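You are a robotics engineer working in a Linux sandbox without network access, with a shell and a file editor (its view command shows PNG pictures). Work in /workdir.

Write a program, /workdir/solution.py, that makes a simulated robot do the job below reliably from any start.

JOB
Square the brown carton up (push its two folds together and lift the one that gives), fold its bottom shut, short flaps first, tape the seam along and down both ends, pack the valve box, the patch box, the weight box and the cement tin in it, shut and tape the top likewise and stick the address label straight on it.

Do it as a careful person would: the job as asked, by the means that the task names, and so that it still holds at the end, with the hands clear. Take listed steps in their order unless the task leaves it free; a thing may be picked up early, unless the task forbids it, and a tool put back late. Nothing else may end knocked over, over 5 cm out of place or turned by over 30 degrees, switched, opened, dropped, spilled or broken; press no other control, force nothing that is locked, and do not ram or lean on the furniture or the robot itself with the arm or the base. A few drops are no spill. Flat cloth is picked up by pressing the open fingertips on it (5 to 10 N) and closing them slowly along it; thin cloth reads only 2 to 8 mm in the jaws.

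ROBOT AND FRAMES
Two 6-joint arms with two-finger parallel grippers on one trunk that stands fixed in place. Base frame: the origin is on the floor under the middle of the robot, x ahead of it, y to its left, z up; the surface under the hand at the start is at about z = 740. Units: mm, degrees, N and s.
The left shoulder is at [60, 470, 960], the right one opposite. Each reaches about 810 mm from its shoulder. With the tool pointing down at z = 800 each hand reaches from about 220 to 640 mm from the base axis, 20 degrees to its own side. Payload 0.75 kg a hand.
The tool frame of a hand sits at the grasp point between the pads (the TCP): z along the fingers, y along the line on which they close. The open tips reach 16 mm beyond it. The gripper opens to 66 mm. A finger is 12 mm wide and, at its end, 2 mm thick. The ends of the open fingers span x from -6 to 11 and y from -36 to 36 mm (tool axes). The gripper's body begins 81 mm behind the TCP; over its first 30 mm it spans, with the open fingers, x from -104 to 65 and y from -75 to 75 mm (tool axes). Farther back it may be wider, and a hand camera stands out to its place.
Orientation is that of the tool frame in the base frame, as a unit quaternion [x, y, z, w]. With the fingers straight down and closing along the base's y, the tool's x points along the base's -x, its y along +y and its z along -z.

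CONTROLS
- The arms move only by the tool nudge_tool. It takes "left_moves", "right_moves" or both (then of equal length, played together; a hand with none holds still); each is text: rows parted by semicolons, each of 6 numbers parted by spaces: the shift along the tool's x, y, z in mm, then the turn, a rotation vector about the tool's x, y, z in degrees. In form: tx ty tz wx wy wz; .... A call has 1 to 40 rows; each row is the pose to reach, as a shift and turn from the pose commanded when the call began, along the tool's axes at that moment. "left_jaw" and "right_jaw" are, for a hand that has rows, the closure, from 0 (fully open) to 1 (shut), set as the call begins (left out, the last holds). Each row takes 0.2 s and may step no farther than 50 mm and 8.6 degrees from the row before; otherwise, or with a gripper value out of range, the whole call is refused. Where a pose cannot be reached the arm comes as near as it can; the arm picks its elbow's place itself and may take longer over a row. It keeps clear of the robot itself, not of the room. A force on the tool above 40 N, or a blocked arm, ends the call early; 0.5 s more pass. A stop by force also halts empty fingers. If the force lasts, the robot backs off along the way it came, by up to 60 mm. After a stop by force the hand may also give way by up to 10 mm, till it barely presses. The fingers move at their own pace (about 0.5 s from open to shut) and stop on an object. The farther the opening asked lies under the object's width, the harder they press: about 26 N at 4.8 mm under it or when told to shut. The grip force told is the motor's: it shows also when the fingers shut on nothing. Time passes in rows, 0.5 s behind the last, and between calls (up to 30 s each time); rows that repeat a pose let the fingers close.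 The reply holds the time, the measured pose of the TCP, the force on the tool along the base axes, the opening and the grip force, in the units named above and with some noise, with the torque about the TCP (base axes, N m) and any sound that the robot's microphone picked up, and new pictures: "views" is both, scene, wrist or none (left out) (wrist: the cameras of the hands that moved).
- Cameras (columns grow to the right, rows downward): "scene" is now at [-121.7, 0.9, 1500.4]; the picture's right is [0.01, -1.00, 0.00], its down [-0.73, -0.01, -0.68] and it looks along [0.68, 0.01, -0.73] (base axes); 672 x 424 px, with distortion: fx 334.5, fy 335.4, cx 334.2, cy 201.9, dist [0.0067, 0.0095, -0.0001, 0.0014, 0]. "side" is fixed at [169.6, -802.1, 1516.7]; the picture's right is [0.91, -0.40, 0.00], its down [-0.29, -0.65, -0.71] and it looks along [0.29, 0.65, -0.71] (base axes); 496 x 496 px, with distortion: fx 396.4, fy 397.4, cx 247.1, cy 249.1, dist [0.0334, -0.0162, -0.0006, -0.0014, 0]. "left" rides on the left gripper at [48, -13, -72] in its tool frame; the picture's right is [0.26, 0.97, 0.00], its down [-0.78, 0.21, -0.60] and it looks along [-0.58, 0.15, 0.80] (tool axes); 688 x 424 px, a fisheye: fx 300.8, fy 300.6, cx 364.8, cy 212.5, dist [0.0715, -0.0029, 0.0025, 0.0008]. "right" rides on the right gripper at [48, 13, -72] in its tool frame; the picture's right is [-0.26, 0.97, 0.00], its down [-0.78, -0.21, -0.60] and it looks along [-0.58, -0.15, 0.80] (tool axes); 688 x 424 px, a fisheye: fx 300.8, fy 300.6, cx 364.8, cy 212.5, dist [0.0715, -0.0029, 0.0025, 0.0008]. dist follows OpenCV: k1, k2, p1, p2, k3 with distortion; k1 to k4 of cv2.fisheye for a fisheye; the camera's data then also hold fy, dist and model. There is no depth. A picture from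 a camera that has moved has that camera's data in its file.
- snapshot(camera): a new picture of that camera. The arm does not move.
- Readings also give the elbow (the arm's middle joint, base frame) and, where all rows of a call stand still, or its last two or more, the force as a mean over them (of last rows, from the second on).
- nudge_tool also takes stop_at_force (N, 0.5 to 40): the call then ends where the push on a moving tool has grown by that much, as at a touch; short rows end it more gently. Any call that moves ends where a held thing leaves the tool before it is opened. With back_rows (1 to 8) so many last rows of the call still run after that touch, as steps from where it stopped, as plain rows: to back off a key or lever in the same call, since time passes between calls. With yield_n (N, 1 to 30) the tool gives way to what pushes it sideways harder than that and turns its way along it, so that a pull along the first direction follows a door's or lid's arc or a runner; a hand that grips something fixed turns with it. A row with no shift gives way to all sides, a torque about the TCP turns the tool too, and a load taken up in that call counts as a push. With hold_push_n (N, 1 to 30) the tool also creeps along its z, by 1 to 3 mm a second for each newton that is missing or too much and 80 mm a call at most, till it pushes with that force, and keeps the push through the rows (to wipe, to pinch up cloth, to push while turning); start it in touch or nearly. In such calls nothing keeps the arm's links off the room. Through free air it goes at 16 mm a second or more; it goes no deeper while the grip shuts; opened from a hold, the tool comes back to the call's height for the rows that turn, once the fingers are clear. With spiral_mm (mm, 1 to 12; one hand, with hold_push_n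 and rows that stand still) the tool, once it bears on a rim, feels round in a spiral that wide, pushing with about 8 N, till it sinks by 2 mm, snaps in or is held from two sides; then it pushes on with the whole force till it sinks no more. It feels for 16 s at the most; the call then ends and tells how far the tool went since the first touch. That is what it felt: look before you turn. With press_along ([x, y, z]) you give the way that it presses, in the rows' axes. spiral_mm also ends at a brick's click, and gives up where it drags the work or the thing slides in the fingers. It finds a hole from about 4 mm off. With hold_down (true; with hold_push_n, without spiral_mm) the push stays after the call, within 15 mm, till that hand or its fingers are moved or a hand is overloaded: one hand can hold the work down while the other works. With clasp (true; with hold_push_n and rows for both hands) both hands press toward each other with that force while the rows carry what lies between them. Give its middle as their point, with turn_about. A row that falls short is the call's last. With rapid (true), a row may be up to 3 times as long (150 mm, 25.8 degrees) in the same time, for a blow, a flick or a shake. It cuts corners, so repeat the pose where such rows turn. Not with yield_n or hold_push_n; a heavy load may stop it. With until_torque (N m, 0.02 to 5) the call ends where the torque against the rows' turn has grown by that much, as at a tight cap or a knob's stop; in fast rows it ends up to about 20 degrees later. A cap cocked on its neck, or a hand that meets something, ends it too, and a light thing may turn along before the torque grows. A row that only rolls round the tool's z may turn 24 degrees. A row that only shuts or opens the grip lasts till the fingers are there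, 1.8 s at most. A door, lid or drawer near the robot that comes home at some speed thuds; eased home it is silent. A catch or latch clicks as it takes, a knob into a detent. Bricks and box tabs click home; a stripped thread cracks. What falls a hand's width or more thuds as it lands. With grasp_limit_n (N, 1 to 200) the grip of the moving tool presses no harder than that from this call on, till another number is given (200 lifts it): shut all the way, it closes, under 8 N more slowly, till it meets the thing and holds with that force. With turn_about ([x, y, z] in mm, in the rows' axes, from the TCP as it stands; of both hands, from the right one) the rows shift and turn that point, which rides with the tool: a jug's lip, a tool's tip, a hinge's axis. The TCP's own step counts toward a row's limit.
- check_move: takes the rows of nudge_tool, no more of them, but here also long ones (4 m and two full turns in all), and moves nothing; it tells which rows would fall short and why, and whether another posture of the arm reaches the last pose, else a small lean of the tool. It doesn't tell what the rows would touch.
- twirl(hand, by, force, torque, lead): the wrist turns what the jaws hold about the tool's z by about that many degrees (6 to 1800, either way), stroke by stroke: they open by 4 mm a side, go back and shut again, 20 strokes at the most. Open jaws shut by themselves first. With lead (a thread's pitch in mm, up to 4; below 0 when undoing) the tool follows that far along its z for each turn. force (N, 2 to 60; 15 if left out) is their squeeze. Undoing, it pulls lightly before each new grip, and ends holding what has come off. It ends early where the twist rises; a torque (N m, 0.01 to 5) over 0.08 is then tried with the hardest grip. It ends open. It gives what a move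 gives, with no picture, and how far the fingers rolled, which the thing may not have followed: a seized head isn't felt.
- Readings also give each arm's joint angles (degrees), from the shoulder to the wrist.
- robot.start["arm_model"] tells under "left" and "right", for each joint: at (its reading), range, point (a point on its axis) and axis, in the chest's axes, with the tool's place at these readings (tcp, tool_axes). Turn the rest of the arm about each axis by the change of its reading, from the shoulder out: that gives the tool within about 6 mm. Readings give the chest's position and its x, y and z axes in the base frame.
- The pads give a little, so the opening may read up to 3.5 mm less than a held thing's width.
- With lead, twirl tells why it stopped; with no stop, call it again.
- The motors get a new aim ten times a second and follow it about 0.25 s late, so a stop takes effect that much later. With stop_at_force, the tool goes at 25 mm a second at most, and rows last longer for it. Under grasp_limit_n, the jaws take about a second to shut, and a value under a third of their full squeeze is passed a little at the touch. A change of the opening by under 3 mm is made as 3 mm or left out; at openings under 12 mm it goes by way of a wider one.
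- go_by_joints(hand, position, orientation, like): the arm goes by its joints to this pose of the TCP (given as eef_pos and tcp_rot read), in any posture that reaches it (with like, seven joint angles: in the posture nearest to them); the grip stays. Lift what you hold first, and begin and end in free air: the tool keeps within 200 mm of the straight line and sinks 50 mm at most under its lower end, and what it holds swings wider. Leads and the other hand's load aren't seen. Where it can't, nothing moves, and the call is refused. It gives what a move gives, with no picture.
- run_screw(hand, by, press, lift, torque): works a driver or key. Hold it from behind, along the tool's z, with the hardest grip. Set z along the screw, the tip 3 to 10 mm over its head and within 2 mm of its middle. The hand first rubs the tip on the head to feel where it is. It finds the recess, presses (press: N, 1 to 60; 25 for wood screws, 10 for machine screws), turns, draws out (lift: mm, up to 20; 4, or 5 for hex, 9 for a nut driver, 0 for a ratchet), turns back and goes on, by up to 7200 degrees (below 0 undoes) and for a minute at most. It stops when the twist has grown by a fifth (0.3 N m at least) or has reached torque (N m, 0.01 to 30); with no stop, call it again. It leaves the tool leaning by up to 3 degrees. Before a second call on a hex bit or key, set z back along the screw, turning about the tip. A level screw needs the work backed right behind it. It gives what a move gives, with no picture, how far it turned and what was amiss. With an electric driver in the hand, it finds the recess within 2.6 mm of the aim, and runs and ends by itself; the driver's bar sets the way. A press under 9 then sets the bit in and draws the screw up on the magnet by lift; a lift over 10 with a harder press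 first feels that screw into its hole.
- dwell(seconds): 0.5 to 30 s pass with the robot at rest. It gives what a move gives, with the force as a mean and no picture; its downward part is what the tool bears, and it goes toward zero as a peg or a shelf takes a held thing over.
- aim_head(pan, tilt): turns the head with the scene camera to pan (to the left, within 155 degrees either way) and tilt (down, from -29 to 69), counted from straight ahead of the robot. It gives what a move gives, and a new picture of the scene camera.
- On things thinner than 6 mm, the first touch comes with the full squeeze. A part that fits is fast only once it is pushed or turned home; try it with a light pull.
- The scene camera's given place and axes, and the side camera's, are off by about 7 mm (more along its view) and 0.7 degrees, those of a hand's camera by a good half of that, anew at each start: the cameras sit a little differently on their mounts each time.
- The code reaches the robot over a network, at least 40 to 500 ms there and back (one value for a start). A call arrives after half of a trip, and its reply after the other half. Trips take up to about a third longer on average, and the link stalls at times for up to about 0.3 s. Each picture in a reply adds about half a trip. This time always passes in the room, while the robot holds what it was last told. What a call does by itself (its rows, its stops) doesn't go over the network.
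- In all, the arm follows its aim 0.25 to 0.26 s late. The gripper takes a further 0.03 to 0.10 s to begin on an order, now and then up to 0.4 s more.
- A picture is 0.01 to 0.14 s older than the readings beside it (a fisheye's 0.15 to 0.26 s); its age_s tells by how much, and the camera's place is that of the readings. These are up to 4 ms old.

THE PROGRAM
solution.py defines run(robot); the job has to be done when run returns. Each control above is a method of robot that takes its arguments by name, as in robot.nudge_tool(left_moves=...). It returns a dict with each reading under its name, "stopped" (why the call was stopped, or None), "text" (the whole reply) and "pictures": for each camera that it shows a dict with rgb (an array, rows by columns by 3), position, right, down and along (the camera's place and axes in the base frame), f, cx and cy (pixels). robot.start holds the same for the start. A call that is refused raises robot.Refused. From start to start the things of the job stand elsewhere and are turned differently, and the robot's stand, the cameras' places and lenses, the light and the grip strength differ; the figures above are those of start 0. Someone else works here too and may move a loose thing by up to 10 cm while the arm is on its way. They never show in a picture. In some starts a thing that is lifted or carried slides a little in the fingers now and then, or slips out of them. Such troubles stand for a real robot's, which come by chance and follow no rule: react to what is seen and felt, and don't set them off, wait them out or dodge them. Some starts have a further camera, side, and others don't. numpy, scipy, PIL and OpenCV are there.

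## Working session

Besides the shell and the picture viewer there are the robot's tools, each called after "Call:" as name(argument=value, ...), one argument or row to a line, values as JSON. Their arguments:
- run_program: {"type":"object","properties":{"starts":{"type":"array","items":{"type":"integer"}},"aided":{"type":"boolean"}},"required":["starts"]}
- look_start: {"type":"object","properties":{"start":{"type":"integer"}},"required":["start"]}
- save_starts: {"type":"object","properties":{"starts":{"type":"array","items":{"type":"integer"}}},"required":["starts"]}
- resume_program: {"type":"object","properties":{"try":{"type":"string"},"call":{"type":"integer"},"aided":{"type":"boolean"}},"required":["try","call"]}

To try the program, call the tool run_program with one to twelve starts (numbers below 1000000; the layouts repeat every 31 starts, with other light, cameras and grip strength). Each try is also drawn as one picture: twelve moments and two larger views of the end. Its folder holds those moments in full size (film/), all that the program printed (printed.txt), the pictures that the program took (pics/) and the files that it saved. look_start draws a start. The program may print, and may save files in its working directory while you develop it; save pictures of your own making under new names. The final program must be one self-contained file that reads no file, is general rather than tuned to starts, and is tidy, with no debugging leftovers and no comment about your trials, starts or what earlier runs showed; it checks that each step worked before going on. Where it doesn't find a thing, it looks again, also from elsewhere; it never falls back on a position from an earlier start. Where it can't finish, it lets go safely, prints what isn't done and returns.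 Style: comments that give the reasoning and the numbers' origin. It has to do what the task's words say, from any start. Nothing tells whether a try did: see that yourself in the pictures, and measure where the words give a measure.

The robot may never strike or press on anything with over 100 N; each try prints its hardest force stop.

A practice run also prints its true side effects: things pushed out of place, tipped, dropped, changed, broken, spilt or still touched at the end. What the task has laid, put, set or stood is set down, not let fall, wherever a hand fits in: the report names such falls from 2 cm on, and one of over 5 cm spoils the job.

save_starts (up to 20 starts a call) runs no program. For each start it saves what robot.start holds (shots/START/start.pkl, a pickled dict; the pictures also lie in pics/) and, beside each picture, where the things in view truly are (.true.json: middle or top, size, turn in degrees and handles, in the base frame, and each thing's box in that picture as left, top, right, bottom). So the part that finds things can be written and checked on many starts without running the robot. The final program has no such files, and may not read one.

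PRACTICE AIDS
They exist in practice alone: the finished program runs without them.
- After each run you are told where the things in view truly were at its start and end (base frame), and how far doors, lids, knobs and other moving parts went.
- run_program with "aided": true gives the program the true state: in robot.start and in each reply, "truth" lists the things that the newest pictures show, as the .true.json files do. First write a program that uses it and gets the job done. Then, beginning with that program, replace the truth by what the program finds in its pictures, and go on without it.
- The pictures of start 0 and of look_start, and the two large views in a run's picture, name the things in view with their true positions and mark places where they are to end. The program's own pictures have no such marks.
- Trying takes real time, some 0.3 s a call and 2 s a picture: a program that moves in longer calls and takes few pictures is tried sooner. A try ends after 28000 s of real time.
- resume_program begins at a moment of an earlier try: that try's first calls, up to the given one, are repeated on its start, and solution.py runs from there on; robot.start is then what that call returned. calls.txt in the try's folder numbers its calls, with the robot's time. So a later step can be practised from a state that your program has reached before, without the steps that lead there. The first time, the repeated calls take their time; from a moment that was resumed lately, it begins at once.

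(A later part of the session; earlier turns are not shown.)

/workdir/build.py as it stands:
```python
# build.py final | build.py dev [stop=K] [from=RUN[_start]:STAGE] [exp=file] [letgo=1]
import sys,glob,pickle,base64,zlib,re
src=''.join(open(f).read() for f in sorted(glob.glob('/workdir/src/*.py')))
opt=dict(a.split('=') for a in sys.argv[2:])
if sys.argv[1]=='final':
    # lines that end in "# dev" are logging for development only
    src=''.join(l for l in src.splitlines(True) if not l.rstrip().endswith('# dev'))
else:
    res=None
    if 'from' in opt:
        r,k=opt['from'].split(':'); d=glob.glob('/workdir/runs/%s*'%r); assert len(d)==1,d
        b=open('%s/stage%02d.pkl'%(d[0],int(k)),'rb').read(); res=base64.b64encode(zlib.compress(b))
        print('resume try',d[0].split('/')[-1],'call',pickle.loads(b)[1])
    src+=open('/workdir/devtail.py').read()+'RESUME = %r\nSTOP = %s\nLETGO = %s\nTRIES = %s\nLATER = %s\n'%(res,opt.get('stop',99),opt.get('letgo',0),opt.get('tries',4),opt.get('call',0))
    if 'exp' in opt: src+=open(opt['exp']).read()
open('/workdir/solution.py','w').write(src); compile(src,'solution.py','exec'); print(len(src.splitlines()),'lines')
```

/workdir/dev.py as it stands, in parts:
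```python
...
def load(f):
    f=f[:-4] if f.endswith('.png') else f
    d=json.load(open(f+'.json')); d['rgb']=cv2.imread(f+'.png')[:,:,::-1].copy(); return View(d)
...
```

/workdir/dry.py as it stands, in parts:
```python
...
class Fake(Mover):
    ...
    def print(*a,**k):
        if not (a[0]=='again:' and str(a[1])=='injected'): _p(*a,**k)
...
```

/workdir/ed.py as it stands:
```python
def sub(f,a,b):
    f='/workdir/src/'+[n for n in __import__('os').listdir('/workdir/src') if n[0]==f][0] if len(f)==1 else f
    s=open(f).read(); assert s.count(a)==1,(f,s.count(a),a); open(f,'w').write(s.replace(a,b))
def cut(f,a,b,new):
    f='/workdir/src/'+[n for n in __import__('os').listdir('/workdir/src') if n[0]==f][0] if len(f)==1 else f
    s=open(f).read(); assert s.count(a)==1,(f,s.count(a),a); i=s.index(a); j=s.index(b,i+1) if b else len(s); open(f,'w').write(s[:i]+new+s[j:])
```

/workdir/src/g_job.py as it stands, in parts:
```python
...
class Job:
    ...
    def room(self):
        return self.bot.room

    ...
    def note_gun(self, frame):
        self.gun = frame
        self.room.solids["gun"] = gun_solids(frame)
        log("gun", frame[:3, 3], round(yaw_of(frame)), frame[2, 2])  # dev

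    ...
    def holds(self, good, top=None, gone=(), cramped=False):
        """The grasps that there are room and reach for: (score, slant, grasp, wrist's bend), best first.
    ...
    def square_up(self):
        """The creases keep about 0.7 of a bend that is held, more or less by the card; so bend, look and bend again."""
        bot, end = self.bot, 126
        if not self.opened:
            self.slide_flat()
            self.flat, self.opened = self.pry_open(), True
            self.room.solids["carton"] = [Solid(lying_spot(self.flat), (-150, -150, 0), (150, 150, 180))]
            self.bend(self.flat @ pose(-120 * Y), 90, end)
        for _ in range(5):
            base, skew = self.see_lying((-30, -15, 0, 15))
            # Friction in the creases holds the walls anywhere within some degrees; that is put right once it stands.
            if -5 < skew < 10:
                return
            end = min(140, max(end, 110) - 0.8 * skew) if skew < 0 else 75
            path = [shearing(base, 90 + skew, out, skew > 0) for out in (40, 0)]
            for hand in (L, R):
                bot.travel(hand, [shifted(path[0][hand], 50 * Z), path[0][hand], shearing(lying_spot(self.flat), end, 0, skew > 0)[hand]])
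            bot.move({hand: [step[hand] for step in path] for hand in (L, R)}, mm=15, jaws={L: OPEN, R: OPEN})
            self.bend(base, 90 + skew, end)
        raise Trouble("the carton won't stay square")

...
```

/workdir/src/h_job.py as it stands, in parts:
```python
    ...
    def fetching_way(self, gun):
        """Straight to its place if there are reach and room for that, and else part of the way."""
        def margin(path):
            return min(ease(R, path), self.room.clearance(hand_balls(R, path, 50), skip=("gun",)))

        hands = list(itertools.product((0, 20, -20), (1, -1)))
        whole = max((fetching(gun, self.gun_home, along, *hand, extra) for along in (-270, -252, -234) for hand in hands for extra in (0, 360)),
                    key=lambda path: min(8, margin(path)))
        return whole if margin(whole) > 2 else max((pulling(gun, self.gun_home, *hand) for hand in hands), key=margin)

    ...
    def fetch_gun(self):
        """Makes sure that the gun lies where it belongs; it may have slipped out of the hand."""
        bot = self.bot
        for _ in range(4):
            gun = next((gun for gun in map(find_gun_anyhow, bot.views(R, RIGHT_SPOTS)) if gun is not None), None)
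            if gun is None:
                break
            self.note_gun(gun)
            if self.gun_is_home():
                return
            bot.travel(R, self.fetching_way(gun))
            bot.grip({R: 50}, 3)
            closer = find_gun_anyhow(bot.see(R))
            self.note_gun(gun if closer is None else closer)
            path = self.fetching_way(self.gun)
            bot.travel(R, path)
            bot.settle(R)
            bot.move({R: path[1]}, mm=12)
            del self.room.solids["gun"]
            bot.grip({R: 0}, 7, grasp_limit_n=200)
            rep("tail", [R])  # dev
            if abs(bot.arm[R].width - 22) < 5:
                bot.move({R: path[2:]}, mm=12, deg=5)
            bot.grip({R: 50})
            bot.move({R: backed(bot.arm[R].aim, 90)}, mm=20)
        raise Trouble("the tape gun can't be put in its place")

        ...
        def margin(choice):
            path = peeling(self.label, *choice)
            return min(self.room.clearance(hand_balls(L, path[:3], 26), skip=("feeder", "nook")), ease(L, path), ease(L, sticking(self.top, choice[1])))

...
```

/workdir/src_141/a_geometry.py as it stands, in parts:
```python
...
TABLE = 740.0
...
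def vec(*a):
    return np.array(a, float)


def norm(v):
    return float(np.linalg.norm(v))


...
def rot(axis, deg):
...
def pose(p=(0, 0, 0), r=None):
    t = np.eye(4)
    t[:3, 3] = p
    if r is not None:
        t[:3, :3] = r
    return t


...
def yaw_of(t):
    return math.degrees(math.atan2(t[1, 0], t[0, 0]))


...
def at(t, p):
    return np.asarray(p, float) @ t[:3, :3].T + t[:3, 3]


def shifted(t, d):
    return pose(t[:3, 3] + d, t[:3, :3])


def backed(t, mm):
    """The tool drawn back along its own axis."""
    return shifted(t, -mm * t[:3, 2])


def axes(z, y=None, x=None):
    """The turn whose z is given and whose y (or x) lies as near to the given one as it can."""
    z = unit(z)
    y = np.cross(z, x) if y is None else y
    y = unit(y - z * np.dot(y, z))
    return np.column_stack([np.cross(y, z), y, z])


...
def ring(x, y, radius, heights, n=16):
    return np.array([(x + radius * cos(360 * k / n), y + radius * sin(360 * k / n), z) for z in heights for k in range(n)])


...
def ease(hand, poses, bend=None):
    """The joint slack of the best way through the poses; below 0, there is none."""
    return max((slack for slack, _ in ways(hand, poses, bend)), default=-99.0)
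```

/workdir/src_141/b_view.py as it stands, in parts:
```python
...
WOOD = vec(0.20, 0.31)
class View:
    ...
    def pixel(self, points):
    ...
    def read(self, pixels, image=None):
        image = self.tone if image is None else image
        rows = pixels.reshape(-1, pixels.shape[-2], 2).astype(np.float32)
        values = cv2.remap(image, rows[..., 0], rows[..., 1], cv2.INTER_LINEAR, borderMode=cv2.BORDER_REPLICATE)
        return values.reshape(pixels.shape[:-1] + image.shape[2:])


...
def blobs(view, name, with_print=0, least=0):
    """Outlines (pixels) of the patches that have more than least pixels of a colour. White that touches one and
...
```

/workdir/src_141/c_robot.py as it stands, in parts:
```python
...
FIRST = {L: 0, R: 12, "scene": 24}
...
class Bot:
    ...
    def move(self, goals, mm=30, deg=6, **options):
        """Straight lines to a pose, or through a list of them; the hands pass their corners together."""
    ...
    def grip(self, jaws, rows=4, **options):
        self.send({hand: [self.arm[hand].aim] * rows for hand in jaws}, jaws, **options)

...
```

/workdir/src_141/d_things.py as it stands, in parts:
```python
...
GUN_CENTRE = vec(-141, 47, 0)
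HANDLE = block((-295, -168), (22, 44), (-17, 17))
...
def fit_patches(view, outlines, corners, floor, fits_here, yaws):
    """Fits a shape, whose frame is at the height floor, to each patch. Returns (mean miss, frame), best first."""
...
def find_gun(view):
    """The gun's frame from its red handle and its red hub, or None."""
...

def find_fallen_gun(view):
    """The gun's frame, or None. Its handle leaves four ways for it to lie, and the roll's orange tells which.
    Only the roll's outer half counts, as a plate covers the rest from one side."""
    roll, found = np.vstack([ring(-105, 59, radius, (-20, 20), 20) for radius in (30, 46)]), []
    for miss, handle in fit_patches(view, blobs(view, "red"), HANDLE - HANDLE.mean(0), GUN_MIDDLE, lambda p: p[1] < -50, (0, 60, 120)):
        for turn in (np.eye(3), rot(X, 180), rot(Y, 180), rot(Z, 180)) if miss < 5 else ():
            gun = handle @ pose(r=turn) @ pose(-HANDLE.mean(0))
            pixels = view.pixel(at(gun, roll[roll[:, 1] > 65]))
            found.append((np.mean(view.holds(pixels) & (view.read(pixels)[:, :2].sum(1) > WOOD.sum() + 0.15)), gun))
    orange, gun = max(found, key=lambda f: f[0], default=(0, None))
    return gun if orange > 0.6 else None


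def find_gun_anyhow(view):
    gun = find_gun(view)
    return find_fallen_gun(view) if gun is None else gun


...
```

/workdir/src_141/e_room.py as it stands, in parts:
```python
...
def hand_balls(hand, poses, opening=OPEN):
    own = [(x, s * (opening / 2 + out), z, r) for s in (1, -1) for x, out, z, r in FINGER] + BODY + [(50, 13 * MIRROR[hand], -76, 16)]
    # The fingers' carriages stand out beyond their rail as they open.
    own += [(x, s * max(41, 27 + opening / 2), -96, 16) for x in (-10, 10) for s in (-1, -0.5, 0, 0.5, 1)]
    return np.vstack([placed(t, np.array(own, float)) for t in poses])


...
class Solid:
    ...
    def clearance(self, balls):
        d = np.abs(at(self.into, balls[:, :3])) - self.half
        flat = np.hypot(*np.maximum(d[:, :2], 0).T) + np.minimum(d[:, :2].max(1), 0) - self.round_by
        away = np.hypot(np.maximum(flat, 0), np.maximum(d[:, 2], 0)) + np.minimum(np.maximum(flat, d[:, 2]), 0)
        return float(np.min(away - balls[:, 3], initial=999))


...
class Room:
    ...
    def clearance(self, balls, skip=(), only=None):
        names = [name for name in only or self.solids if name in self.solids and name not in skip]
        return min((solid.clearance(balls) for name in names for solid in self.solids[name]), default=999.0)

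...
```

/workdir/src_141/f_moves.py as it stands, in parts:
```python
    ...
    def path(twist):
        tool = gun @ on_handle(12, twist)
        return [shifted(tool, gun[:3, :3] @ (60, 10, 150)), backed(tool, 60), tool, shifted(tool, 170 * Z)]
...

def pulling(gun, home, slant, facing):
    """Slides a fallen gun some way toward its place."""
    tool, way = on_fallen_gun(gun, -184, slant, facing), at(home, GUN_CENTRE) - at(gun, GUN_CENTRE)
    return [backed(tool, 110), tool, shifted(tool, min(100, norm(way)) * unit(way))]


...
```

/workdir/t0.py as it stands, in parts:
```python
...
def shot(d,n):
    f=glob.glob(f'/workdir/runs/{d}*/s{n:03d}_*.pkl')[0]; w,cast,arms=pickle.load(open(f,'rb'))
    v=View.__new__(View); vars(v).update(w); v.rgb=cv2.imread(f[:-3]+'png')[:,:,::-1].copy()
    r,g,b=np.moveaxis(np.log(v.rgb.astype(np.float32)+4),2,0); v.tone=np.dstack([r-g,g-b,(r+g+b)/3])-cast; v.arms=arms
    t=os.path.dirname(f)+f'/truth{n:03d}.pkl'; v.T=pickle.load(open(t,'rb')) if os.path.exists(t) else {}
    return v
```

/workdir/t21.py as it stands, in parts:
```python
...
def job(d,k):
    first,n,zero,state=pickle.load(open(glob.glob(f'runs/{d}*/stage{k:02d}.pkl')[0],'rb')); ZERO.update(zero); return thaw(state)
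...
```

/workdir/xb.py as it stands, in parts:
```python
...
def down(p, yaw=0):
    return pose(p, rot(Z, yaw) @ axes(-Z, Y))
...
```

View /workdir/v/a.png

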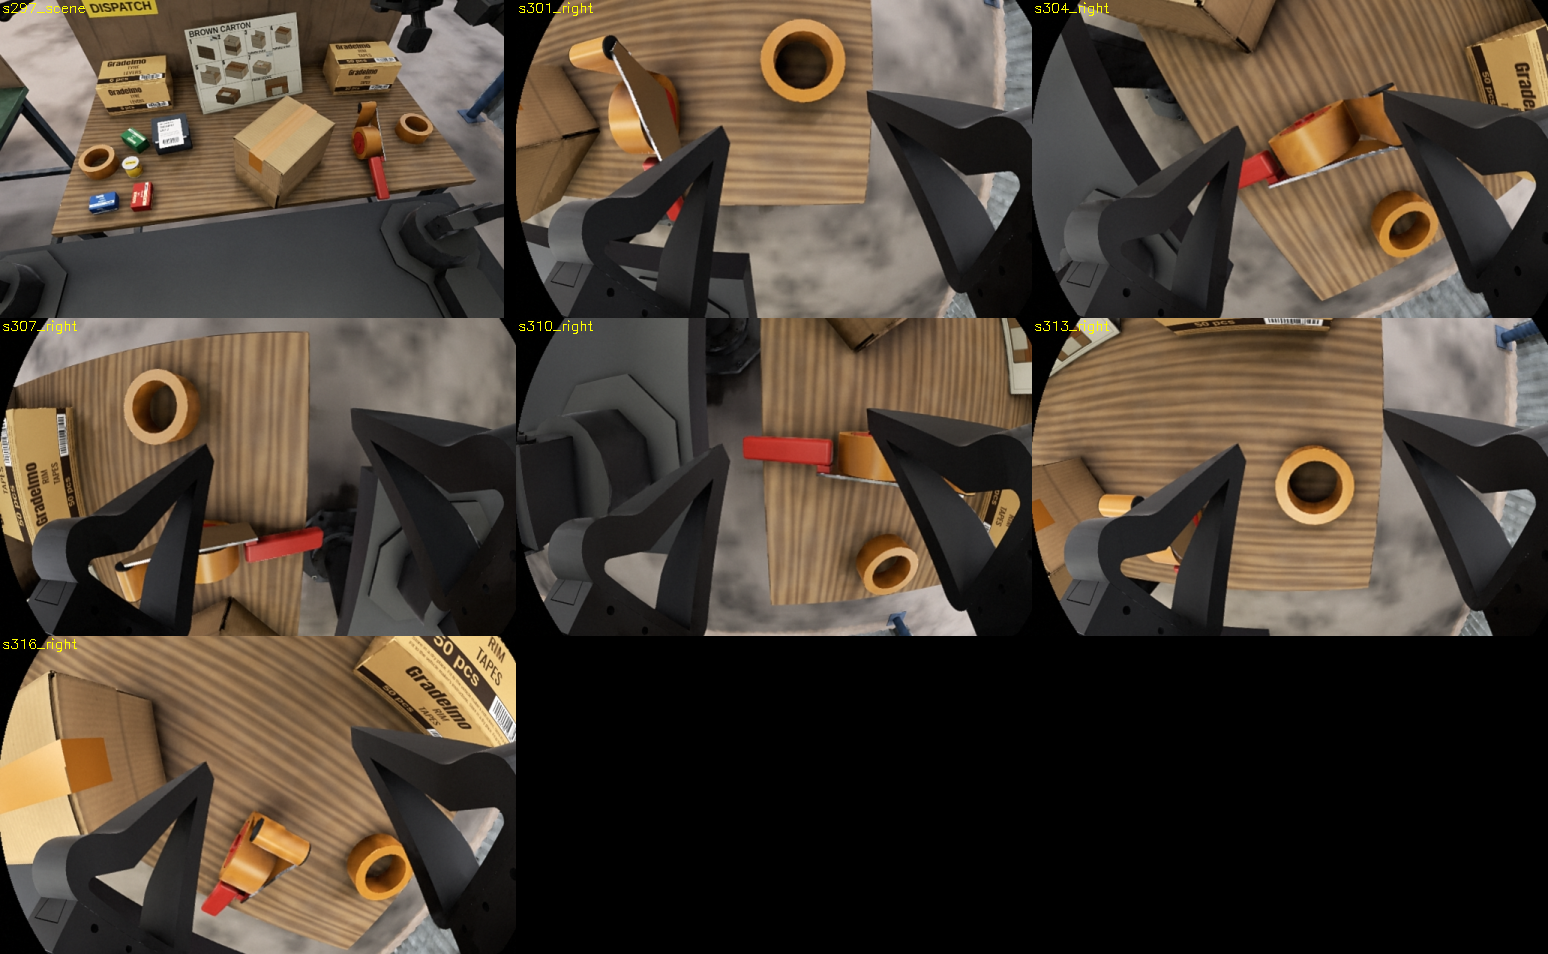

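```bash
cd /workdir && grep -l "right hand has lost" runs/*/printed.txt | tr '\n' ' '; echo; ls -d runs/1[1-4][0-9]_start* | wc -l; for f in $(grep -l "right hand has lost" runs/1*/log.txt); do echo "== $f"; grep -A7 "PRINT again: the right hand has lost" $f | grep -v "seam hold\|Trying" | cut -c1-170 | head -6; done; grep -n "GUN_MIDDLE\b.*=\|^HANDLE\|^HUB\|^GUN_" -A1 src/d_things.py; grep -n "def fit_patches" -A28 src/*.py | cut -d- -f3-; grep -n "def blobs" -A22 src/*.py | cut -d- -f3-; grep -m2 " gun \[" runs/143_start118/log.txt
```

```text
runs/104_start2/printed.txt runs/113_start15/printed.txt runs/113_start6/printed.txt runs/119_start61/printed.txt runs/120_start61/printed.txt runs/130_start96/printed.txt runs/138_start99/printed.txt runs/143_start118/printed.txt 
116
== runs/104_start2/log.txt
#536 PRINT again: the right hand has lost what it held [('lay_tape', 2218), ('take_gun', 2156), ('move', 752)]
#541 standing [ 412.1 -188.9   38.7   -7.3   80.    93.7   88.9   82.2] 0.60 K [ 400.4 -179.9  792.3] yaw 38.2 l_z 0.00 h_z 1.00 th 90 lb=89 fb=90 kb=90 lt=89 rt=89 ft=84
#549 gun [ 422.1 -765.6  769. ] -23 1.0
#557 gun [ 437.9 -740.6  769. ] -16 1.0
#560 gun [ 437.9 -740.6  769. ] -16 1.0
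#564 tail r at [ 219.5 -645.1  763.3] err [-1.7  1.1 -0.7] [0.2 0.  0.5] F [ 1.3 -1.7  5.5] w 23.1
== runs/113_start15/log.txt
#244 PRINT again: the right hand has lost what it held [('lay_tape', 2316), ('take_gun', 2198), ('move', 757)]
#249 gun [ 599.2 -617.9  769. ] 7 1.0
#251 standing [ 371.4 -166.    43.4   -3.3   88.9   84.3   88.6   77.6] 0.58 K [ 371.5 -165.   876.2] yaw 43.9 l_z 0.00 h_z -1.00 th 89 lb=89 rb=89 fb=82 kb=84 ft=1 kt=0
#255 far end [-0.5 -1.  -0.9  0.5] 0.45
#258 gun [ 597.7 -617.1  769. ] 7 1.0
--
== runs/113_start6/log.txt
#638 PRINT again: the right hand has lost what it held [('lay_tape', 2316), ('take_gun', 2198), ('move', 757)]
#643 gun [ 586.6 -574.7  769. ] 2 1.0
#645 standing [ 409.8 -171.9   38.3    3.6   90.4   78.1   82.5   80.7] 0.54 K [ 404.4 -183.5  792.3] yaw 37.5 l_z 0.00 h_z 1.00 th 88 lb=89 fb=90 kb=90 lt=89 rt=89 ft=84
#649 far end [-5.2 -4.5  1.6  3. ] 0.40
#652 gun [ 589.7 -575.7  769. ] 4 1.0
== runs/119_start61/log.txt
#571 PRINT again: the right hand has lost what it held [('lay_tape', 2364), ('take_gun', 2236), ('move', 760)]
#576 gun [ 619.  -508.2  769. ] 19 1.0
#582 standing [ 412.4 -178.    38.5    0.1   86.4   90.9   83.4   65.2] 0.65 K [ 413.1 -176.9  792. ] yaw 38.5 l_z -0.00 h_z 1.00 th 89 rt=88 ft=53 kt=53
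#586 standing [ 412.6 -178.    38.6    0.2   86.8   90.    83.5   58.4] 0.66 K [ 413.1 -176.9  792. ] yaw 38.5 l_z -0.00 h_z 1.00 th 89 rt=88 ft=53 kt=53
#593 pinch l at [359.6 -75.2 850.1] err [ 1.3  0.4 -0.4] [ 0.6 -0.2 -0.2] F [-3.4  7.4  5.2] w 0.0
== runs/120_start61/log.txt
#571 PRINT again: the right hand has lost what it held [('lay_tape', 2382), ('take_gun', 2254), ('move', 760)]
#577 gun [ 619.1 -505.5  769. ] 19 1.0
#579 standing [ 411.9 -177.8   38.8    0.8   91.3   88.4   90.7   88. ] 0.66 K [ 412.7 -177.   792.3] yaw 38.7 l_z 0.00 h_z 1.00 th 89 lb=89 fb=90 kb=90 lt=90 rt=90 ft=90
#583 far end [-1.2  0.9  0.3 -1.8] 0.40
#586 gun [ 620.1 -506.1  769. ] 20 1.0
== runs/130_start96/log.txt
#247 PRINT again: the right hand has lost what it held [('lay_tape', 2430), ('take_gun', 2302), ('move', 771)]
#253 gun [ 520.6 -695.   769. ] -6 1.0
#256 gun [ 520.6 -695.   769. ] -6 1.0
#260 tail r at [ 291.3 -637.6  763.1] err [-0.2 -0.5 -0.9] [-0.3 -0.   0.2] F [-6.4  5.3  4.5] w 21.8
#267 gun [ 626.7 -573.1  769. ] 3 1.0
== runs/138_start99/log.txt
#670 PRINT again: the right hand has lost what it held [('finish_taping', 2475), ('put_gun_back', 2320), ('travel', 1258)]
#678 gun [ 537.1 -614.5  769. ] 10 1.0
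#681 gun [ 542.8 -613.4  769. ] 11 1.0
#685 tail r at [ 288.3 -628.2  762.3] err [-0.9  1.9 -1.7] [ 0.2  0.1 -0.7] F [-0.3  0.4  6.3] w 21.8
#692 gun [ 601.7 -585.6  769. ] -2 1.0
#696 standing [ 403.3 -181.5   37.9   -0.    81.1   80.4   30.8   43. ] 0.52 K [ 395.9 -188.5  792. ] yaw 37.5 l_z 0.00 h_z 1.00 th 89 rt=90 ft=90 kt=90
== runs/143_start118/log.txt
#289 PRINT again: the right hand has lost what it held [('finish_taping', 2500), ('put_gun_back', 2345), ('travel', 1258)]
#316 PRINT again: the tape gun can't be put in its place [('finish_taping', 2500), ('put_gun_back', 2356), ('fetch_gun', 2286)]
#339 PRINT again: the tape gun can't be put in its place [('finish_taping', 2500), ('put_gun_back', 2356), ('fetch_gun', 2286)]
69:GUN_MIDDLE = TABLE + 29
70:GUN_CENTRE = vec(-141, 47, 0)
71:HANDLE = block((-295, -168), (22, 44), (-17, 17))
72:HUB = ring(-105, 59, 37, [25], 20)
73-# The label lies on the feeder, x toward its heading; the peel bar sticks out beside its free end.
src/d_things.py:98:def fit_patches(view, outlines, corners, floor, fits_here, yaws):
    """Fits a shape, whose frame is at the height floor, to each patch. Returns (mean miss, frame), best first."""
    found = []
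    for outline in outlines:
        middle = view.at_height(outline, floor + corners[:, 2].mean()).mean(0)
        if fits_here(middle) and view.holds(outline, 1).all():
            guesses = [(*(middle - rot(Z, yaw) @ corners.mean(0))[:2], yaw) for yaw in yaws]
            x, miss = fit_outline(view, outline, lambda x: at(level(*x, floor), corners), guesses, vec(99, 99, 60))
            found.append((miss, level(*x, floor)))
    return sorted(found, key=lambda f: f[0])


def find_good(view, name, fits_here):
    """(mean miss, good) for each patch of its colour and each face that it may lie on, best first.

    Where some print is missed, a wrong face fits better by up to 1.1 mm in a hand's picture and 2 mm in the head's."""
    a, b, h = SIZES[name]
    scale = view.f[0] / (view.eye[2] - TABLE - h)
    # The tin's white ends reach 50 mm from its yellow side. Lying, they mirror the bench, and 8 mm of it don't show.
    # Where two colours meet, the blur makes up to 60 square mm of a third.
    outlines = [outline for reach in ((32, 60) if name == TIN else (32, 12)) for outline in blobs(view, COLOUR[name], reach * scale, 80 * scale ** 2)]
    sizes = [(a, b, h)] + ([(h - 8, a - 1, b - 1)] if name == TIN else [(a, h, b), (b, h, a)])
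    return sorted(((miss, good.moved(frame)) for good in (Good(name, size) for size in sizes)
                   for miss, frame in fit_patches(view, outlines, good.corners, TABLE, fits_here, (0,) if good.round else (0, 60, 120))),
                  key=lambda f: f[0] + (f[1].size != SIZES[name]) * (1.3 if view.fisheye else 2.2))


def find_gun(view):
    """The gun's frame from its red handle and its red hub, or None."""
src/b_view.py:106:def blobs(view, name, with_print=0, least=0):
    """Outlines (pixels) of the patches that have more than least pixels of a colour. White that touches one and
    reaches no farther than with_print pixels from it is print, and belongs to it."""
    coloured = colour_mask(view, name).astype(np.uint8)
    coloured &= cv2.morphologyEx(coloured, cv2.MORPH_OPEN, np.ones((2, 2), np.uint8))
    mask = coloured
    if with_print:
        away = cv2.distanceTransform(1 - coloured, cv2.DIST_L2, 3)
        whites, count = ndimage.label(colour_mask(view, "print"))
        index = np.arange(count + 1)
        belongs = (ndimage.minimum(away, whites, index) < 4.5) & (ndimage.maximum(away, whites, index) < with_print) & (index > 0)
        mask = coloured | belongs[whites]
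    count, groups = cv2.connectedComponents(cv2.dilate(mask, disc(5 if view.fisheye else 3)))
    groups *= mask
    sizes, colour = (np.bincount(groups[pixels > 0], minlength=count) for pixels in (mask, coloured))
    found = [np.argwhere(groups == k)[:, ::-1] for k in np.flatnonzero((sizes > 25) & (colour > least))]
    return [cv2.convexHull(p.astype(np.int32))[:, 0].astype(float) for p in found]


def fit_outline(view, outline, shape, guesses, spread):
    """Fits a convex shape to a patch: in each of 24 directions both must reach equally far.

    shape(x) gives the shape's corners. Returns x and the mean miss in mm."""
#48 gun [ 623.6 -568.2  769. ] -12 1.0
#223 gun [ 625.1 -568.6  769. ] -12 1.0
```

```bash
cd /workdir && python3 - <<'EOF'
import pickle
for n in (37,297,310): 
    T=pickle.load(open('runs/143_start118/truth%03d.pkl'%n,'rb')); print(n,{k:v for k,v in T.items() if 'gun' in k or k=='spare tape roll2'})
EOF
grep -n "GUN_BALLS =" -A3 src/*.py; grep -n "def gun_solids" -A6 src/*.py; grep -n "^def ring" -A4 src/*.py; grep -n "^def axes" -A8 src/*.py;  grep -n "^def fit_outline" -A18 src/b_view.py | tail -14; cat t52.py | head -30; grep -n "def colour_mask" -A14 src/b_view.py
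```

```text
37 {'red tape gun': {'name': 'red tape gun', 'centre': [494.0, -492.0, 769.0], 'size': [307.0, 125.0, 58.0], 'yaw': -13.0, 'tilt': 0, 'foot_top_z': [740.0, 798.0], 'handles': [[399.0, -488.0, 769.0]]}}
297 {'red tape gun': {'name': 'red tape gun', 'centre': [371.0, -476.0, 787.0], 'size': [307.0, 125.0, 58.0], 'yaw': -1.0, 'tilt': 90, 'foot_top_z': [668.0, 906.0], 'handles': [[279.0, -475.0, 765.0]]}}
310 {'red tape gun': {'name': 'red tape gun', 'centre': [371.0, -476.0, 787.0], 'size': [307.0, 125.0, 58.0], 'yaw': -1.0, 'tilt': 90, 'foot_top_z': [668.0, 906.0], 'handles': [[279.0, -475.0, 765.0]]}}
src/e_room.py:10:GUN_BALLS = np.array([(0, 0, 0, 27), (-40, 22, 0, 30), (-105, 59, 0, 58), (-150, 10, 0, 30), (-230, 33, 0, 22), (-280, 33, 0, 22)], float)
src/e_room.py-11-
src/e_room.py-12-
src/e_room.py-13-def placed(t, balls):
src/e_room.py:58:def gun_solids(frame):
src/e_room.py-59-    return [Solid(frame, (-159, 5, -29), (-51, 113, 29), 54), Solid(frame, (-295, 20, -29), (-160, 46, 18)),
src/e_room.py-60-            Solid(frame, (-180, -12, -29), (12, 32, 26))]
src/e_room.py-61-
src/e_room.py-62-
src/e_room.py-63-def feeder_solids(label):
src/e_room.py-64-    """The feeder with the label's free end, and the nook under that end, which only a slanting finger gets into."""
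src/a_geometry.py:146:def ring(x, y, radius, heights, n=16):
src/a_geometry.py-147-    return np.array([(x + radius * cos(360 * k / n), y + radius * sin(360 * k / n), z) for z in heights for k in range(n)])
src/a_geometry.py-148-
src/a_geometry.py-149-
src/a_geometry.py-150-# ---------------------------------------------------------------- the arm
src/a_geometry.py:105:def axes(z, y=None, x=None):
src/a_geometry.py-106-    """The turn whose z is given and whose y (or x) lies as near to the given one as it can."""
src/a_geometry.py-107-    z = unit(z)
src/a_geometry.py-108-    y = np.cross(z, x) if y is None else y
src/a_geometry.py-109-    y = unit(y - z * np.dot(y, z))
src/a_geometry.py-110-    return np.column_stack([np.cross(y, z), y, z])
src/a_geometry.py-111-
src/a_geometry.py-112-
src/a_geometry.py-113-def lean(deg, way):
130-    frame = axes(rays.mean(0), view.pose[:3, 1])
131-    compass = ring(0, 0, 1, [0], 24)[:, :2].T
132-
133-    def reach(directions):
134-        p = directions @ frame
135-        return (p[:, :2] / p[:, 2:] @ compass).max(0)
136-
137-    # Blur takes about a pixel off a patch of colour.
138-    seen = reach(rays) + 1.25 / view.f[0]
139-    far = norm(shape(guesses[0]).mean(0) - view.eye)
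140-    blur = max(1.0, 0.6 * far / view.f[0])
141-
142-    def fit(x0):
143-        def misses(x):
exec(open('t21.py').read())
import re,multiprocessing as mp
def one(c):
    d,n=c
    try: view=shot(d+'/../'+d,n)
    except Exception: return None
    t=view.T.get('red tape gun')
    if not t or t['centre'][2]>775: return None
    g=find_fallen_gun(view)
    if g is None: return c,view.fisheye,t['tilt']>45,'none'
    return c,view.fisheye,t['tilt']>45,'ok' if norm(at(g,(-141,47,0))[:2]-t['centre'][:2])<18 and (g[2,2]<0)==(t['tilt']>90) else 'bad'
C=[]
for d in sorted(glob.glob('runs/11[234]_*')+glob.glob('runs/10[46]_*')+glob.glob('runs/09[6789]_*')+glob.glob('runs/10[0-3]_*')):
    for f in sorted(glob.glob(d+'/s???_*.pkl')):
        n=int(os.path.basename(f)[1:4]); tf=f'{d}/truth{n:03d}.pkl'
        if 'left' in f or not os.path.exists(tf): continue
        t=pickle.load(open(tf,'rb')).get('red tape gun')
        if t and t['centre'][2]<775 and ('right' in f or t['tilt']>45 or n%4==0): C.append((d[5:],n))
res=[r for r in mp.Pool(2).map(one,C) if r]
import collections
for k,n in sorted(collections.Counter(r[1:] for r in res).items()): print('wrist' if k[0] else 'scene','flipped' if k[1] else 'up',k[2],n)
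print([r[0] for r in res if r[3]=='bad'][:12]); print([(*r[0],r[3]) for r in res if r[2]][:30])
88:def colour_mask(view, name):
89-    """Bounds between the printed colours and the wood, which lie 0.3 or more apart in tone."""
90-    u, v, light = np.moveaxis(cv2.GaussianBlur(view.tone, (0, 0), 0.6), 2, 0)
91-    # Deep shade is grainy, so a stronger colour is asked for there.
92-    shade = np.maximum(0, -1.2 - light)
93-    return {"green": (u < -0.15 - 0.3 * shade) & (v > -0.02 + 0.1 * shade),
94-            "blue": (u < -0.08) & (v < -0.2 - 0.3 * shade),
95-            "red": (u > 0.36) & (v < 0.02 + 0.45 * u - 0.1 * u * u),
96-            "yellow": (v > 0.62) & (u < 0.04 + 0.25 * v) & (u > -0.1),
97-            "white": (light > 0.1) & (u < 0.13) & (u > -0.2) & (v < 0.16) & (v > -0.2),
98-            "print": (light > 0.1) & (u < np.where(light > 0.25, 0.36, 0.13)) & (u > -0.2) & (v < 0.16) & (v > -0.2),
99-            "wood": (np.abs(u - WOOD[0]) < 0.12) & (np.abs(v - WOOD[1]) < 0.17) & (light > -1.1)}[name]
100-
101-
102-def disc(size):
```

```bash
cd /workdir && cat t21.py | head -20; python3 - <<'EOF'
from ed import *
sub('d','''HUB = ring(-105, 59, 37, [25], 20)
''','''HUB = ring(-105, 59, 37, [25], 20)
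# How a fallen gun comes to rest: on either side, or on its edge, with the roll or the nose and the handle's tail down.
GUN_RESTS = [pose(height * Z, rot(Y, -pitch) @ rot(X, roll)) for height, pitch, roll in ((29, 0, 0), (29, 0, 180), (142, 20, -90), (14, 7, 90))]
''')
cut('d','def find_fallen_gun(view):','def find_gun_anyhow','''def find_fallen_gun(view):
    """The gun's frame, or None. Its handle leaves eight ways for it to rest, and the roll's orange tells which.
    Of a lying roll only the outer half counts, as a plate covers the rest from one side."""
    roll, outlines, found = np.vstack([ring(-105, 59, radius, (-20, 20), 20) for radius in (30, 46)]), blobs(view, "red"), []
    for rest, heading in itertools.product(GUN_RESTS, (0, 180)):
        rest, lying = pose(r=rot(Z, heading)) @ rest, abs(rest[2, 2]) > 0.5
        rest = shifted(rest, -at(rest, HANDLE).mean(0) * (1, 1, 0))
        for miss, frame in fit_patches(view, outlines, at(rest, HANDLE), TABLE, lambda p: p[1] < -50, (0, 60, 120)):
            pixels = view.pixel(at(frame @ rest, roll[roll[:, 1] > 65] if lying else roll))
            orange = np.mean(view.holds(pixels) & (view.read(pixels)[:, :2].sum(1) > WOOD.sum() + 0.15))
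            DEBUG.append((round(orange, 2), round(miss, 1), frame @ rest))  # dev
            found += [(orange - miss / 20, frame @ rest)] * int(miss < 5 and orange > 0.6)
    return max(found, key=lambda f: f[0], default=(0, None))[1]


''')
sub('d','GUN_MIDDLE = TABLE + 29\n','GUN_MIDDLE = TABLE + 29\nDEBUG = []  # dev\n')
EOF
cat > t70.py <<'EOF'
exec(open('t21.py').read())
for n in (297,301,304,307,310,313,316,321):
    view=shot('143_start118/../143_start118',n); DEBUG.clear()
    g=find_fallen_gun(view)
    print(n, find_gun(view) is not None, None if g is None else (at(g,GUN_CENTRE),at(g,(-234.5,29.5,0)),round(yaw_of(g)),g[2,1:3]))
    for o,m,f in sorted(DEBUG,key=lambda d:-d[0]+d[1]/20)[:4]: print('     ',o,m,at(f,GUN_CENTRE),round(yaw_of(f)),f[2,1:3])
EOF
python3 t70.py
```

```text
exec(open('t0.py').read())
tail=open('devtail.py').read()
exec(tail[tail.index('def thaw'):tail.index('def truth_carton')])
def job(d,k):
    first,n,zero,state=pickle.load(open(glob.glob(f'runs/{d}*/stage{k:02d}.pkl')[0],'rb')); ZERO.update(zero); return thaw(state)
def log(*a): pass
class Spy: T={}; n=0
def rep(*a): pass
def kt(*a): pass
def carton_words(): return ''
297 False (array([ 372.2, -487.7,  789.6]), array([ 279.3, -474.7,  774.1]), -8, array([-0.9,  0. ]))
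      0.86 1.6 [ 372.2 -487.7  789.6] -8 [-0.9  0. ]
      0.86 1.6 [ 372.2 -487.7  789.6] -8 [-0.9  0. ]
      0.69 4.5 [ 374.9 -499.   783.5] -12 [1. 0.]
      0.69 4.5 [ 374.9 -499.   783.5] -12 [1. 0.]
301 False None
      0.75 28.8 [ 361.3 -475.1  769. ] -66 [0. 1.]
      0.0 16.9 [ 300.  -528.5  789.6] -50 [-0.9  0. ]
      0.0 17.1 [ 299.1 -534.   789.6] -44 [-0.9  0. ]
      0.53 28.8 [ 289.  -309.1  769. ] 114 [ 0. -1.]
304 False None
      0.94 17.1 [ 386.4 -496.9  769. ] -21 [0. 1.]
      0.74 13.4 [ 384.7 -491.2  789.6] -5 [-0.9  0. ]
      0.74 13.4 [ 384.7 -491.3  789.6] -5 [-0.9  0. ]
      0.57 15.7 [ 378.8 -498.7  783.5] -9 [1. 0.]
307 False None
      0.46 2.2 [ 374.7 -469.   789.6] 3 [-0.9  0. ]
      0.46 2.2 [ 374.7 -469.1  789.6] 3 [-0.9  0. ]
      0.39 1.8 [ 378.5 -464.7  769. ] 15 [ 0. -1.]
      0.33 1.8 [ 371.4 -437.6  769. ] 15 [0. 1.]
310 False None
      0.5 1.3 [ 378.6 -486.2  789.6] -5 [-0.9  0. ]
      0.5 1.3 [ 378.6 -486.2  789.6] -5 [-0.9  0. ]
      0.46 1.8 [ 378.8 -491.   783.5] -7 [1. 0.]
      0.46 1.8 [ 378.8 -491.   783.5] -7 [1. 0.]
313 False None
      0.36 22.6 [ 348.5 -474.1  789.6] -40 [-0.9  0. ]
      0.26 22.6 [ 347.6 -476.7  789.6] -40 [-0.9  0. ]
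      0.24 28.1 [ 327.5 -451.2  783.5] -41 [1. 0.]
      0.22 28.0 [ 325.1 -453.   783.5] -41 [1. 0.]
316 False None
      0.71 5.1 [ 371.2 -493.4  789.6] -7 [-0.9  0. ]
      0.71 5.1 [ 371.2 -493.4  789.6] -7 [-0.9  0. ]
      0.86 12.8 [ 366.6 -495.9  769. ] -17 [0. 1.]
      0.56 9.5 [ 352.3 -504.3  783.5] -13 [1. 0.]
321 False (array([ 372.3, -488.4,  789.6]), array([ 279.5, -475. ,  774.1]), -8, array([-0.9,  0. ]))
      0.85 1.8 [ 372.3 -488.4  789.6] -8 [-0.9  0. ]
      0.85 1.8 [ 372.3 -488.8  789.6] -8 [-0.9  0. ]
      0.69 4.7 [ 374.8 -499.   783.5] -12 [1. 0.]
      0.69 4.7 [ 374.8 -499.1  783.5] -12 [1. 0.]
```

```bash
cd /workdir && python3 - <<'EOF'
from ed import *
sub('d','DEBUG = []  # dev\n','')
sub('d','            DEBUG.append((round(orange, 2), round(miss, 1), frame @ rest))  # dev\n','')
sub('d','rest, lying = pose(r=rot(Z, heading)) @ rest, abs(rest[2, 2]) > 0.5\n','rest = pose(r=rot(Z, heading)) @ rest\n')
sub('d','roll[roll[:, 1] > 65] if lying else roll))','roll if on_edge(rest) else roll[roll[:, 1] > 65]))')
sub('d','def find_fallen_gun(view):','''def on_edge(gun):
    return abs(gun[2, 2]) < 0.5


def find_fallen_gun(view):''')
sub('f','def pulling(gun, home','''def laying_flat(gun, along, facing, roll):
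    """A gun that stands on its edge is taken across its handle and rolled round that; it tips from 25 degrees on.
    The hand rises a little, so that the lower fingertip stays off the bench."""
    tool = pose(at(gun, (along, 33, 0)), axes(-Z, facing * gun[:3, 2]))
    return [backed(tool, 110), tool, pose((*tool[:2, 3], TABLE + 42), rot(gun[:3, 0], roll) @ tool[:3, :3])]


def pulling(gun, home''')
sub('h','''        hands = list(itertools.product((0, 20, -20), (1, -1)))
''','''        if on_edge(gun):
            # Right side up if there is room for that.
            rolls = -np.sign(gun[2, 1]) * vec(55, 42, -55, -42)
            return max((laying_flat(gun, along, facing, roll) for roll in rolls for along in (-225, -205, -250) for facing in (1, -1)),
                       key=lambda path: min(4, margin(path)))
        hands = list(itertools.product((0, 20, -20), (1, -1)))
''')
sub('h','''        """Straight to its place if there are reach and room for that, and else part of the way."""''','''        """Flat first; then straight to its place if there are reach and room for that, and else part of the way."""''')
sub('h','''        for _ in range(4):
            gun = next((gun for gun in map(find_gun_anyhow''','''        for _ in range(5):
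            gun = next((gun for gun in map(find_gun_anyhow''')
sub('h','''            bot.grip({R: 50}, 3)
''','''            bot.grip({R: 60 if on_edge(gun) else 50}, 3)
''')
sub('h','''            if abs(bot.arm[R].width - 22) < 5:
                bot.move({R: path[2:]}, mm=12, deg=5)''','''            if abs(bot.arm[R].width - (34 if on_edge(self.gun) else 22)) < 5:
                bot.move({R: path[2:]}, mm=12, deg=5)''')
EOF
python3 build.py dev >/dev/null; cat t0.py; sed -n 80,140p devtail.py; time python3 t52.py; cat > t71.py <<'EOF'
exec(open('t21.py').read())
J=job('143_start118',7); view=shot('143_start118/../143_start118',297); g=find_fallen_gun(view); J.note_gun(g)
for roll in (55,42,-55,-42):
  for along in (-225,-205,-250):
    print(roll,along,[(round(ease(R,p),1),round(J.room.clearance(hand_balls(R,p,50),skip=('gun',)))) for p in (laying_flat(g,along,f,roll) for f in (1,-1))])
p=J.fetching_way(g); print(p[-1])
EOF
python3 t71.py
```

```text
import json,glob,pickle,os,sys,time
exec(compile(''.join(open(f).read() for f in sorted(glob.glob('/workdir/src/*.py'))),'src','exec'))
from lt import truth
np.set_printoptions(precision=1,suppress=True,linewidth=200)
def load(f,cast=True):
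    f=f[:-4] if f.endswith('.png') else f
    d=json.load(open(f+'.json')); d['rgb']=cv2.imread(f+'.png')[:,:,::-1].copy(); v=View(d)
    if cast: v.tone-=colour_cast([v])
    return v
def draw(v,lines,panels=(),im=None,col=(0,255,255),s=1):
    im=cv2.resize(v.rgb[:,:,::-1],None,fx=s,fy=s,interpolation=cv2.INTER_CUBIC) if im is None else im
    p,_=dots(np.array(lines),dot_counts(np.array(lines),7)); p=p[unhidden(v.eye,p,panels)]
    for u in (v.pixel(p)+0.5)*s:
        if 0<=u[0]<im.shape[1] and 0<=u[1]<im.shape[0]: im[int(u[1]),int(u[0])]=col
    return im
def save(ims,name='a',cols=None):
    cols=cols or len(ims); ims=list(ims)
    h=max(i.shape[0] for i in ims); w=max(i.shape[1] for i in ims)
    ims=[cv2.copyMakeBorder(i,0,h-i.shape[0],0,w-i.shape[1],0) for i in ims]
    while len(ims)%cols: ims.append(np.zeros((h,w,3),np.uint8))
    cv2.imwrite(f'/workdir/v/{name}.png',np.vstack([np.hstack(ims[k:k+cols]) for k in range(0,len(ims),cols)]))
def crop(v,im,c,w=130,h=80,s=1):
    u=(v.pixel(np.array(c,float))*s).astype(int); w*=s; h*=s
    return cv2.copyMakeBorder(im,h,h,w,w,0)[max(0,u[1]):u[1]+2*h,max(0,u[0]):u[0]+2*w]
def survey(d):
    vs,casts,T=pickle.load(open(f'/workdir/runs/{d}/survey.pkl','rb')); out=[]
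    names=[L,R]*2+['scene']+[L,R]*6+['scene']*9
    for w,name in zip(vs,names):
        v=View.__new__(View); vars(v).update(w); r,g,b=np.moveaxis(np.log(v.rgb.astype(np.float32)+4),2,0)
        v.tone=np.dstack([r-g,g-b,(r+g+b)/3])-casts[name]; v.name=name; out.append(v)
    A={}
    for f in sorted(glob.glob(f'/workdir/runs/{d}/truth*.pkl')): A.update(pickle.load(open(f,'rb')))
    return out,A
def shot(d,n):
    f=glob.glob(f'/workdir/runs/{d}*/s{n:03d}_*.pkl')[0]; w,cast,arms=pickle.load(open(f,'rb'))
    v=View.__new__(View); vars(v).update(w); v.rgb=cv2.imread(f[:-3]+'png')[:,:,::-1].copy()
    r,g,b=np.moveaxis(np.log(v.rgb.astype(np.float32)+4),2,0); v.tone=np.dstack([r-g,g-b,(r+g+b)/3])-cast; v.arms=arms
    t=os.path.dirname(f)+f'/truth{n:03d}.pkl'; v.T=pickle.load(open(t,'rb')) if os.path.exists(t) else {}
    return v
    if "file" not in k: log("PRINT", *a)
    _print(*a, **k)
def run(robot):
    global JOB
    spy = Spy(robot); first = 0
    if RESUME:
        first, Spy.n, zero, state = pickle.loads(zlib.decompress(base64.b64decode(RESUME)))
        ZERO.update(zero); JOB = thaw(state); JOB.bot.robot = spy; JOB.bot.heard = []; JOB.bot.take(robot.start)
        if LATER:
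            Spy.n = LATER; [a.halt() for a in JOB.bot.arm.values()]; JOB.recover()
        if "before" in globals(): before(JOB)
    else:
        JOB = Job(spy)
    steps = JOB.steps()
    names = [w for w, _ in steps]
    for k in range(first, len(steps)):
        if k >= STOP: break
        t0 = time.process_time()
        try:
            JOB.attempt(steps[k][1], TRIES)
        except Exception as e:
            log("FAILED", k, names[k], repr(e), [(f.name, f.lineno) for f in traceback.extract_tb(e.__traceback__)][1:])
            _print("FAILED", k, names[k], repr(e)[:200])
            if isinstance(e, Trouble) and LETGO: JOB.let_go()
            return
        log("=== done", k, names[k], "cpu %.0f" % (time.process_time() - t0), "t", JOB.bot.reply.get("t"))
        pickle.dump((k + 1, Spy.n, dict(ZERO), freeze(JOB)), open("stage%02d.pkl" % (k + 1), "wb"))
    _print("reached step", min(STOP, len(steps)))
    if "experiment" in globals():
        try: experiment(JOB)
        except Exception as e:
            log("FAILED experiment", repr(e), [(f.name, f.lineno) for f in traceback.extract_tb(e.__traceback__)][1:])
        pickle.dump((min(STOP, len(steps)), Spy.n, dict(ZERO), freeze(JOB)), open("stage99.pkl", "wb"))
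scene up bad 10
scene up none 4
scene up ok 21
wrist up bad 2
wrist up none 62
wrist up ok 38
[('096_start8', 32), ('096_start8', 60), ('099_start8', 32), ('099_start8', 40), ('099_start8', 60), ('099_start8', 68), ('106_start8', 32), ('106_start8', 132), ('106_start8', 360), ('106_start8', 452), ('113_start14', 231), ('114_start51', 312)]
[]
55 -225 [(np.float64(18.4), 38), (np.float64(-3.5), 4)]
55 -205 [(np.float64(21.8), 57), (np.float64(-3.5), 22)]
55 -250 [(np.float64(13.8), 15), (np.float64(-3.5), -16)]
42 -225 [(np.float64(18.4), 37), (np.float64(-3.5), 12)]
42 -205 [(np.float64(21.8), 55), (np.float64(-3.5), 26)]
42 -250 [(np.float64(13.8), 14), (np.float64(-3.5), 6)]
-55 -225 [(np.float64(18.4), -6), (np.float64(5.1), -6)]
-55 -205 [(np.float64(21.8), -19), (np.float64(4.6), -19)]
-55 -250 [(np.float64(13.8), 10), (np.float64(5.9), 10)]
-42 -225 [(np.float64(18.4), 21), (np.float64(5.1), 21)]
-42 -205 [(np.float64(21.8), 8), (np.float64(4.6), 8)]
-42 -250 [(np.float64(13.8), 17), (np.float64(5.9), 13)]
[[  -1.    -0.2   -0.   289.3]
 [  -0.1    0.6    0.8 -476.1]
 [  -0.1    0.8   -0.6  782. ]
 [   0.     0.     0.     1. ]]
real	0m19.297s
user	0m32.027s
sys	0m0.974s
```

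```bash
cd /workdir && cat > t72.py <<'EOF'
exec(open('t21.py').read())
import re,multiprocessing as mp,collections
old=open('src_141/d_things.py').read(); exec(old[old.index('def find_fallen_gun'):old.index('def find_gun_anyhow')].replace('find_fallen_gun','old_fallen'))
def judge(g,t):
    if g is None: return 'none'
    if on_edge(g): return 'EDGE'
    return 'ok' if norm(at(g,(-141,47,0))[:2]-t['centre'][:2])<25 and (g[2,2]<0)==(t['tilt']>90) else 'bad'
def one(c):
    d,n=c
    try: view=shot(d+'/../'+d,n)
    except Exception: return None
    t=view.T.get('red tape gun')
    if not t or t['centre'][2]>775: return None
    return c,'wrist' if view.fisheye else 'scene','flipped' if t['tilt']>45 else 'up','first:'+judge(find_gun(view),t),'old:'+judge(old_fallen(view),t),'new:'+judge(find_fallen_gun(view),t)
C=[]
for d in sorted(glob.glob('runs/1[2-4]?_*')+glob.glob('runs/11[34]_*')+glob.glob('runs/10[4-9]_*')):
    for f in sorted(glob.glob(d+'/s???_*.pkl')):
        n=int(os.path.basename(f)[1:4]); tf=f'{d}/truth{n:03d}.pkl'
        if 'left' in f or not os.path.exists(tf): continue
        t=pickle.load(open(tf,'rb')).get('red tape gun')
        if t and t['centre'][2]<775 and ('right' in f and n%2 or t['tilt']>45 or n%8==0): C.append((d[5:],n))
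res=[r for r in mp.Pool(2).map(one,C) if r]
for k,n in sorted(collections.Counter(r[1:] for r in res).items()): print(*k,n)
print([r[0] for r in res if r[3]=='first:none' and r[5] in('new:EDGE','new:bad')][:12])
EOF
time python3 t72.py
```

```text
scene up first:none old:none new:none 1
scene up first:ok old:none new:EDGE 1
scene up first:ok old:none new:none 4
scene up first:ok old:ok new:EDGE 1
scene up first:ok old:ok new:ok 20
wrist up first:none old:none new:none 63
wrist up first:none old:ok new:ok 1
wrist up first:ok old:none new:EDGE 1
wrist up first:ok old:none new:none 4
wrist up first:ok old:ok new:ok 51
[]
real	0m25.713s
user	0m41.281s
sys	0m1.762s
```

```bash
cd /workdir && python3 - <<'EOF'
from ed import *
sub('d','''            found += [(orange - miss / 20, frame @ rest)] * int(miss < 5 and orange > 0.6)
''','''            if miss < 5 and orange > 0.6:
                found.append((orange - miss / 20 - 0.15 * on_edge(rest), frame @ rest))
''')
sub('d','''    Of a lying roll only the outer half counts, as a plate covers the rest from one side."""''','''    Of a lying roll only the outer half counts, as a plate covers the rest from one side. In doubt, it lies."""''')
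EOF
python3 t72.py | grep -v "new:none"; cat > exp44.py <<'EOF'
_rec = Job.recover; FIRST = []
def recover(self):
    if not FIRST: FIRST.append(1); self.bot.arm[R].load = None
    return _rec(self)
Job.recover = recover
EOF
python3 build.py dev from=143_start118:8 call=289 exp=exp44.py stop=10 tries=3
```

```text
scene up first:ok old:none new:EDGE 1
scene up first:ok old:ok new:ok 21
wrist up first:none old:ok new:ok 1
wrist up first:ok old:none new:EDGE 1
wrist up first:ok old:ok new:ok 51
[]
resume try 143_start118 call 285
2883 lines
```

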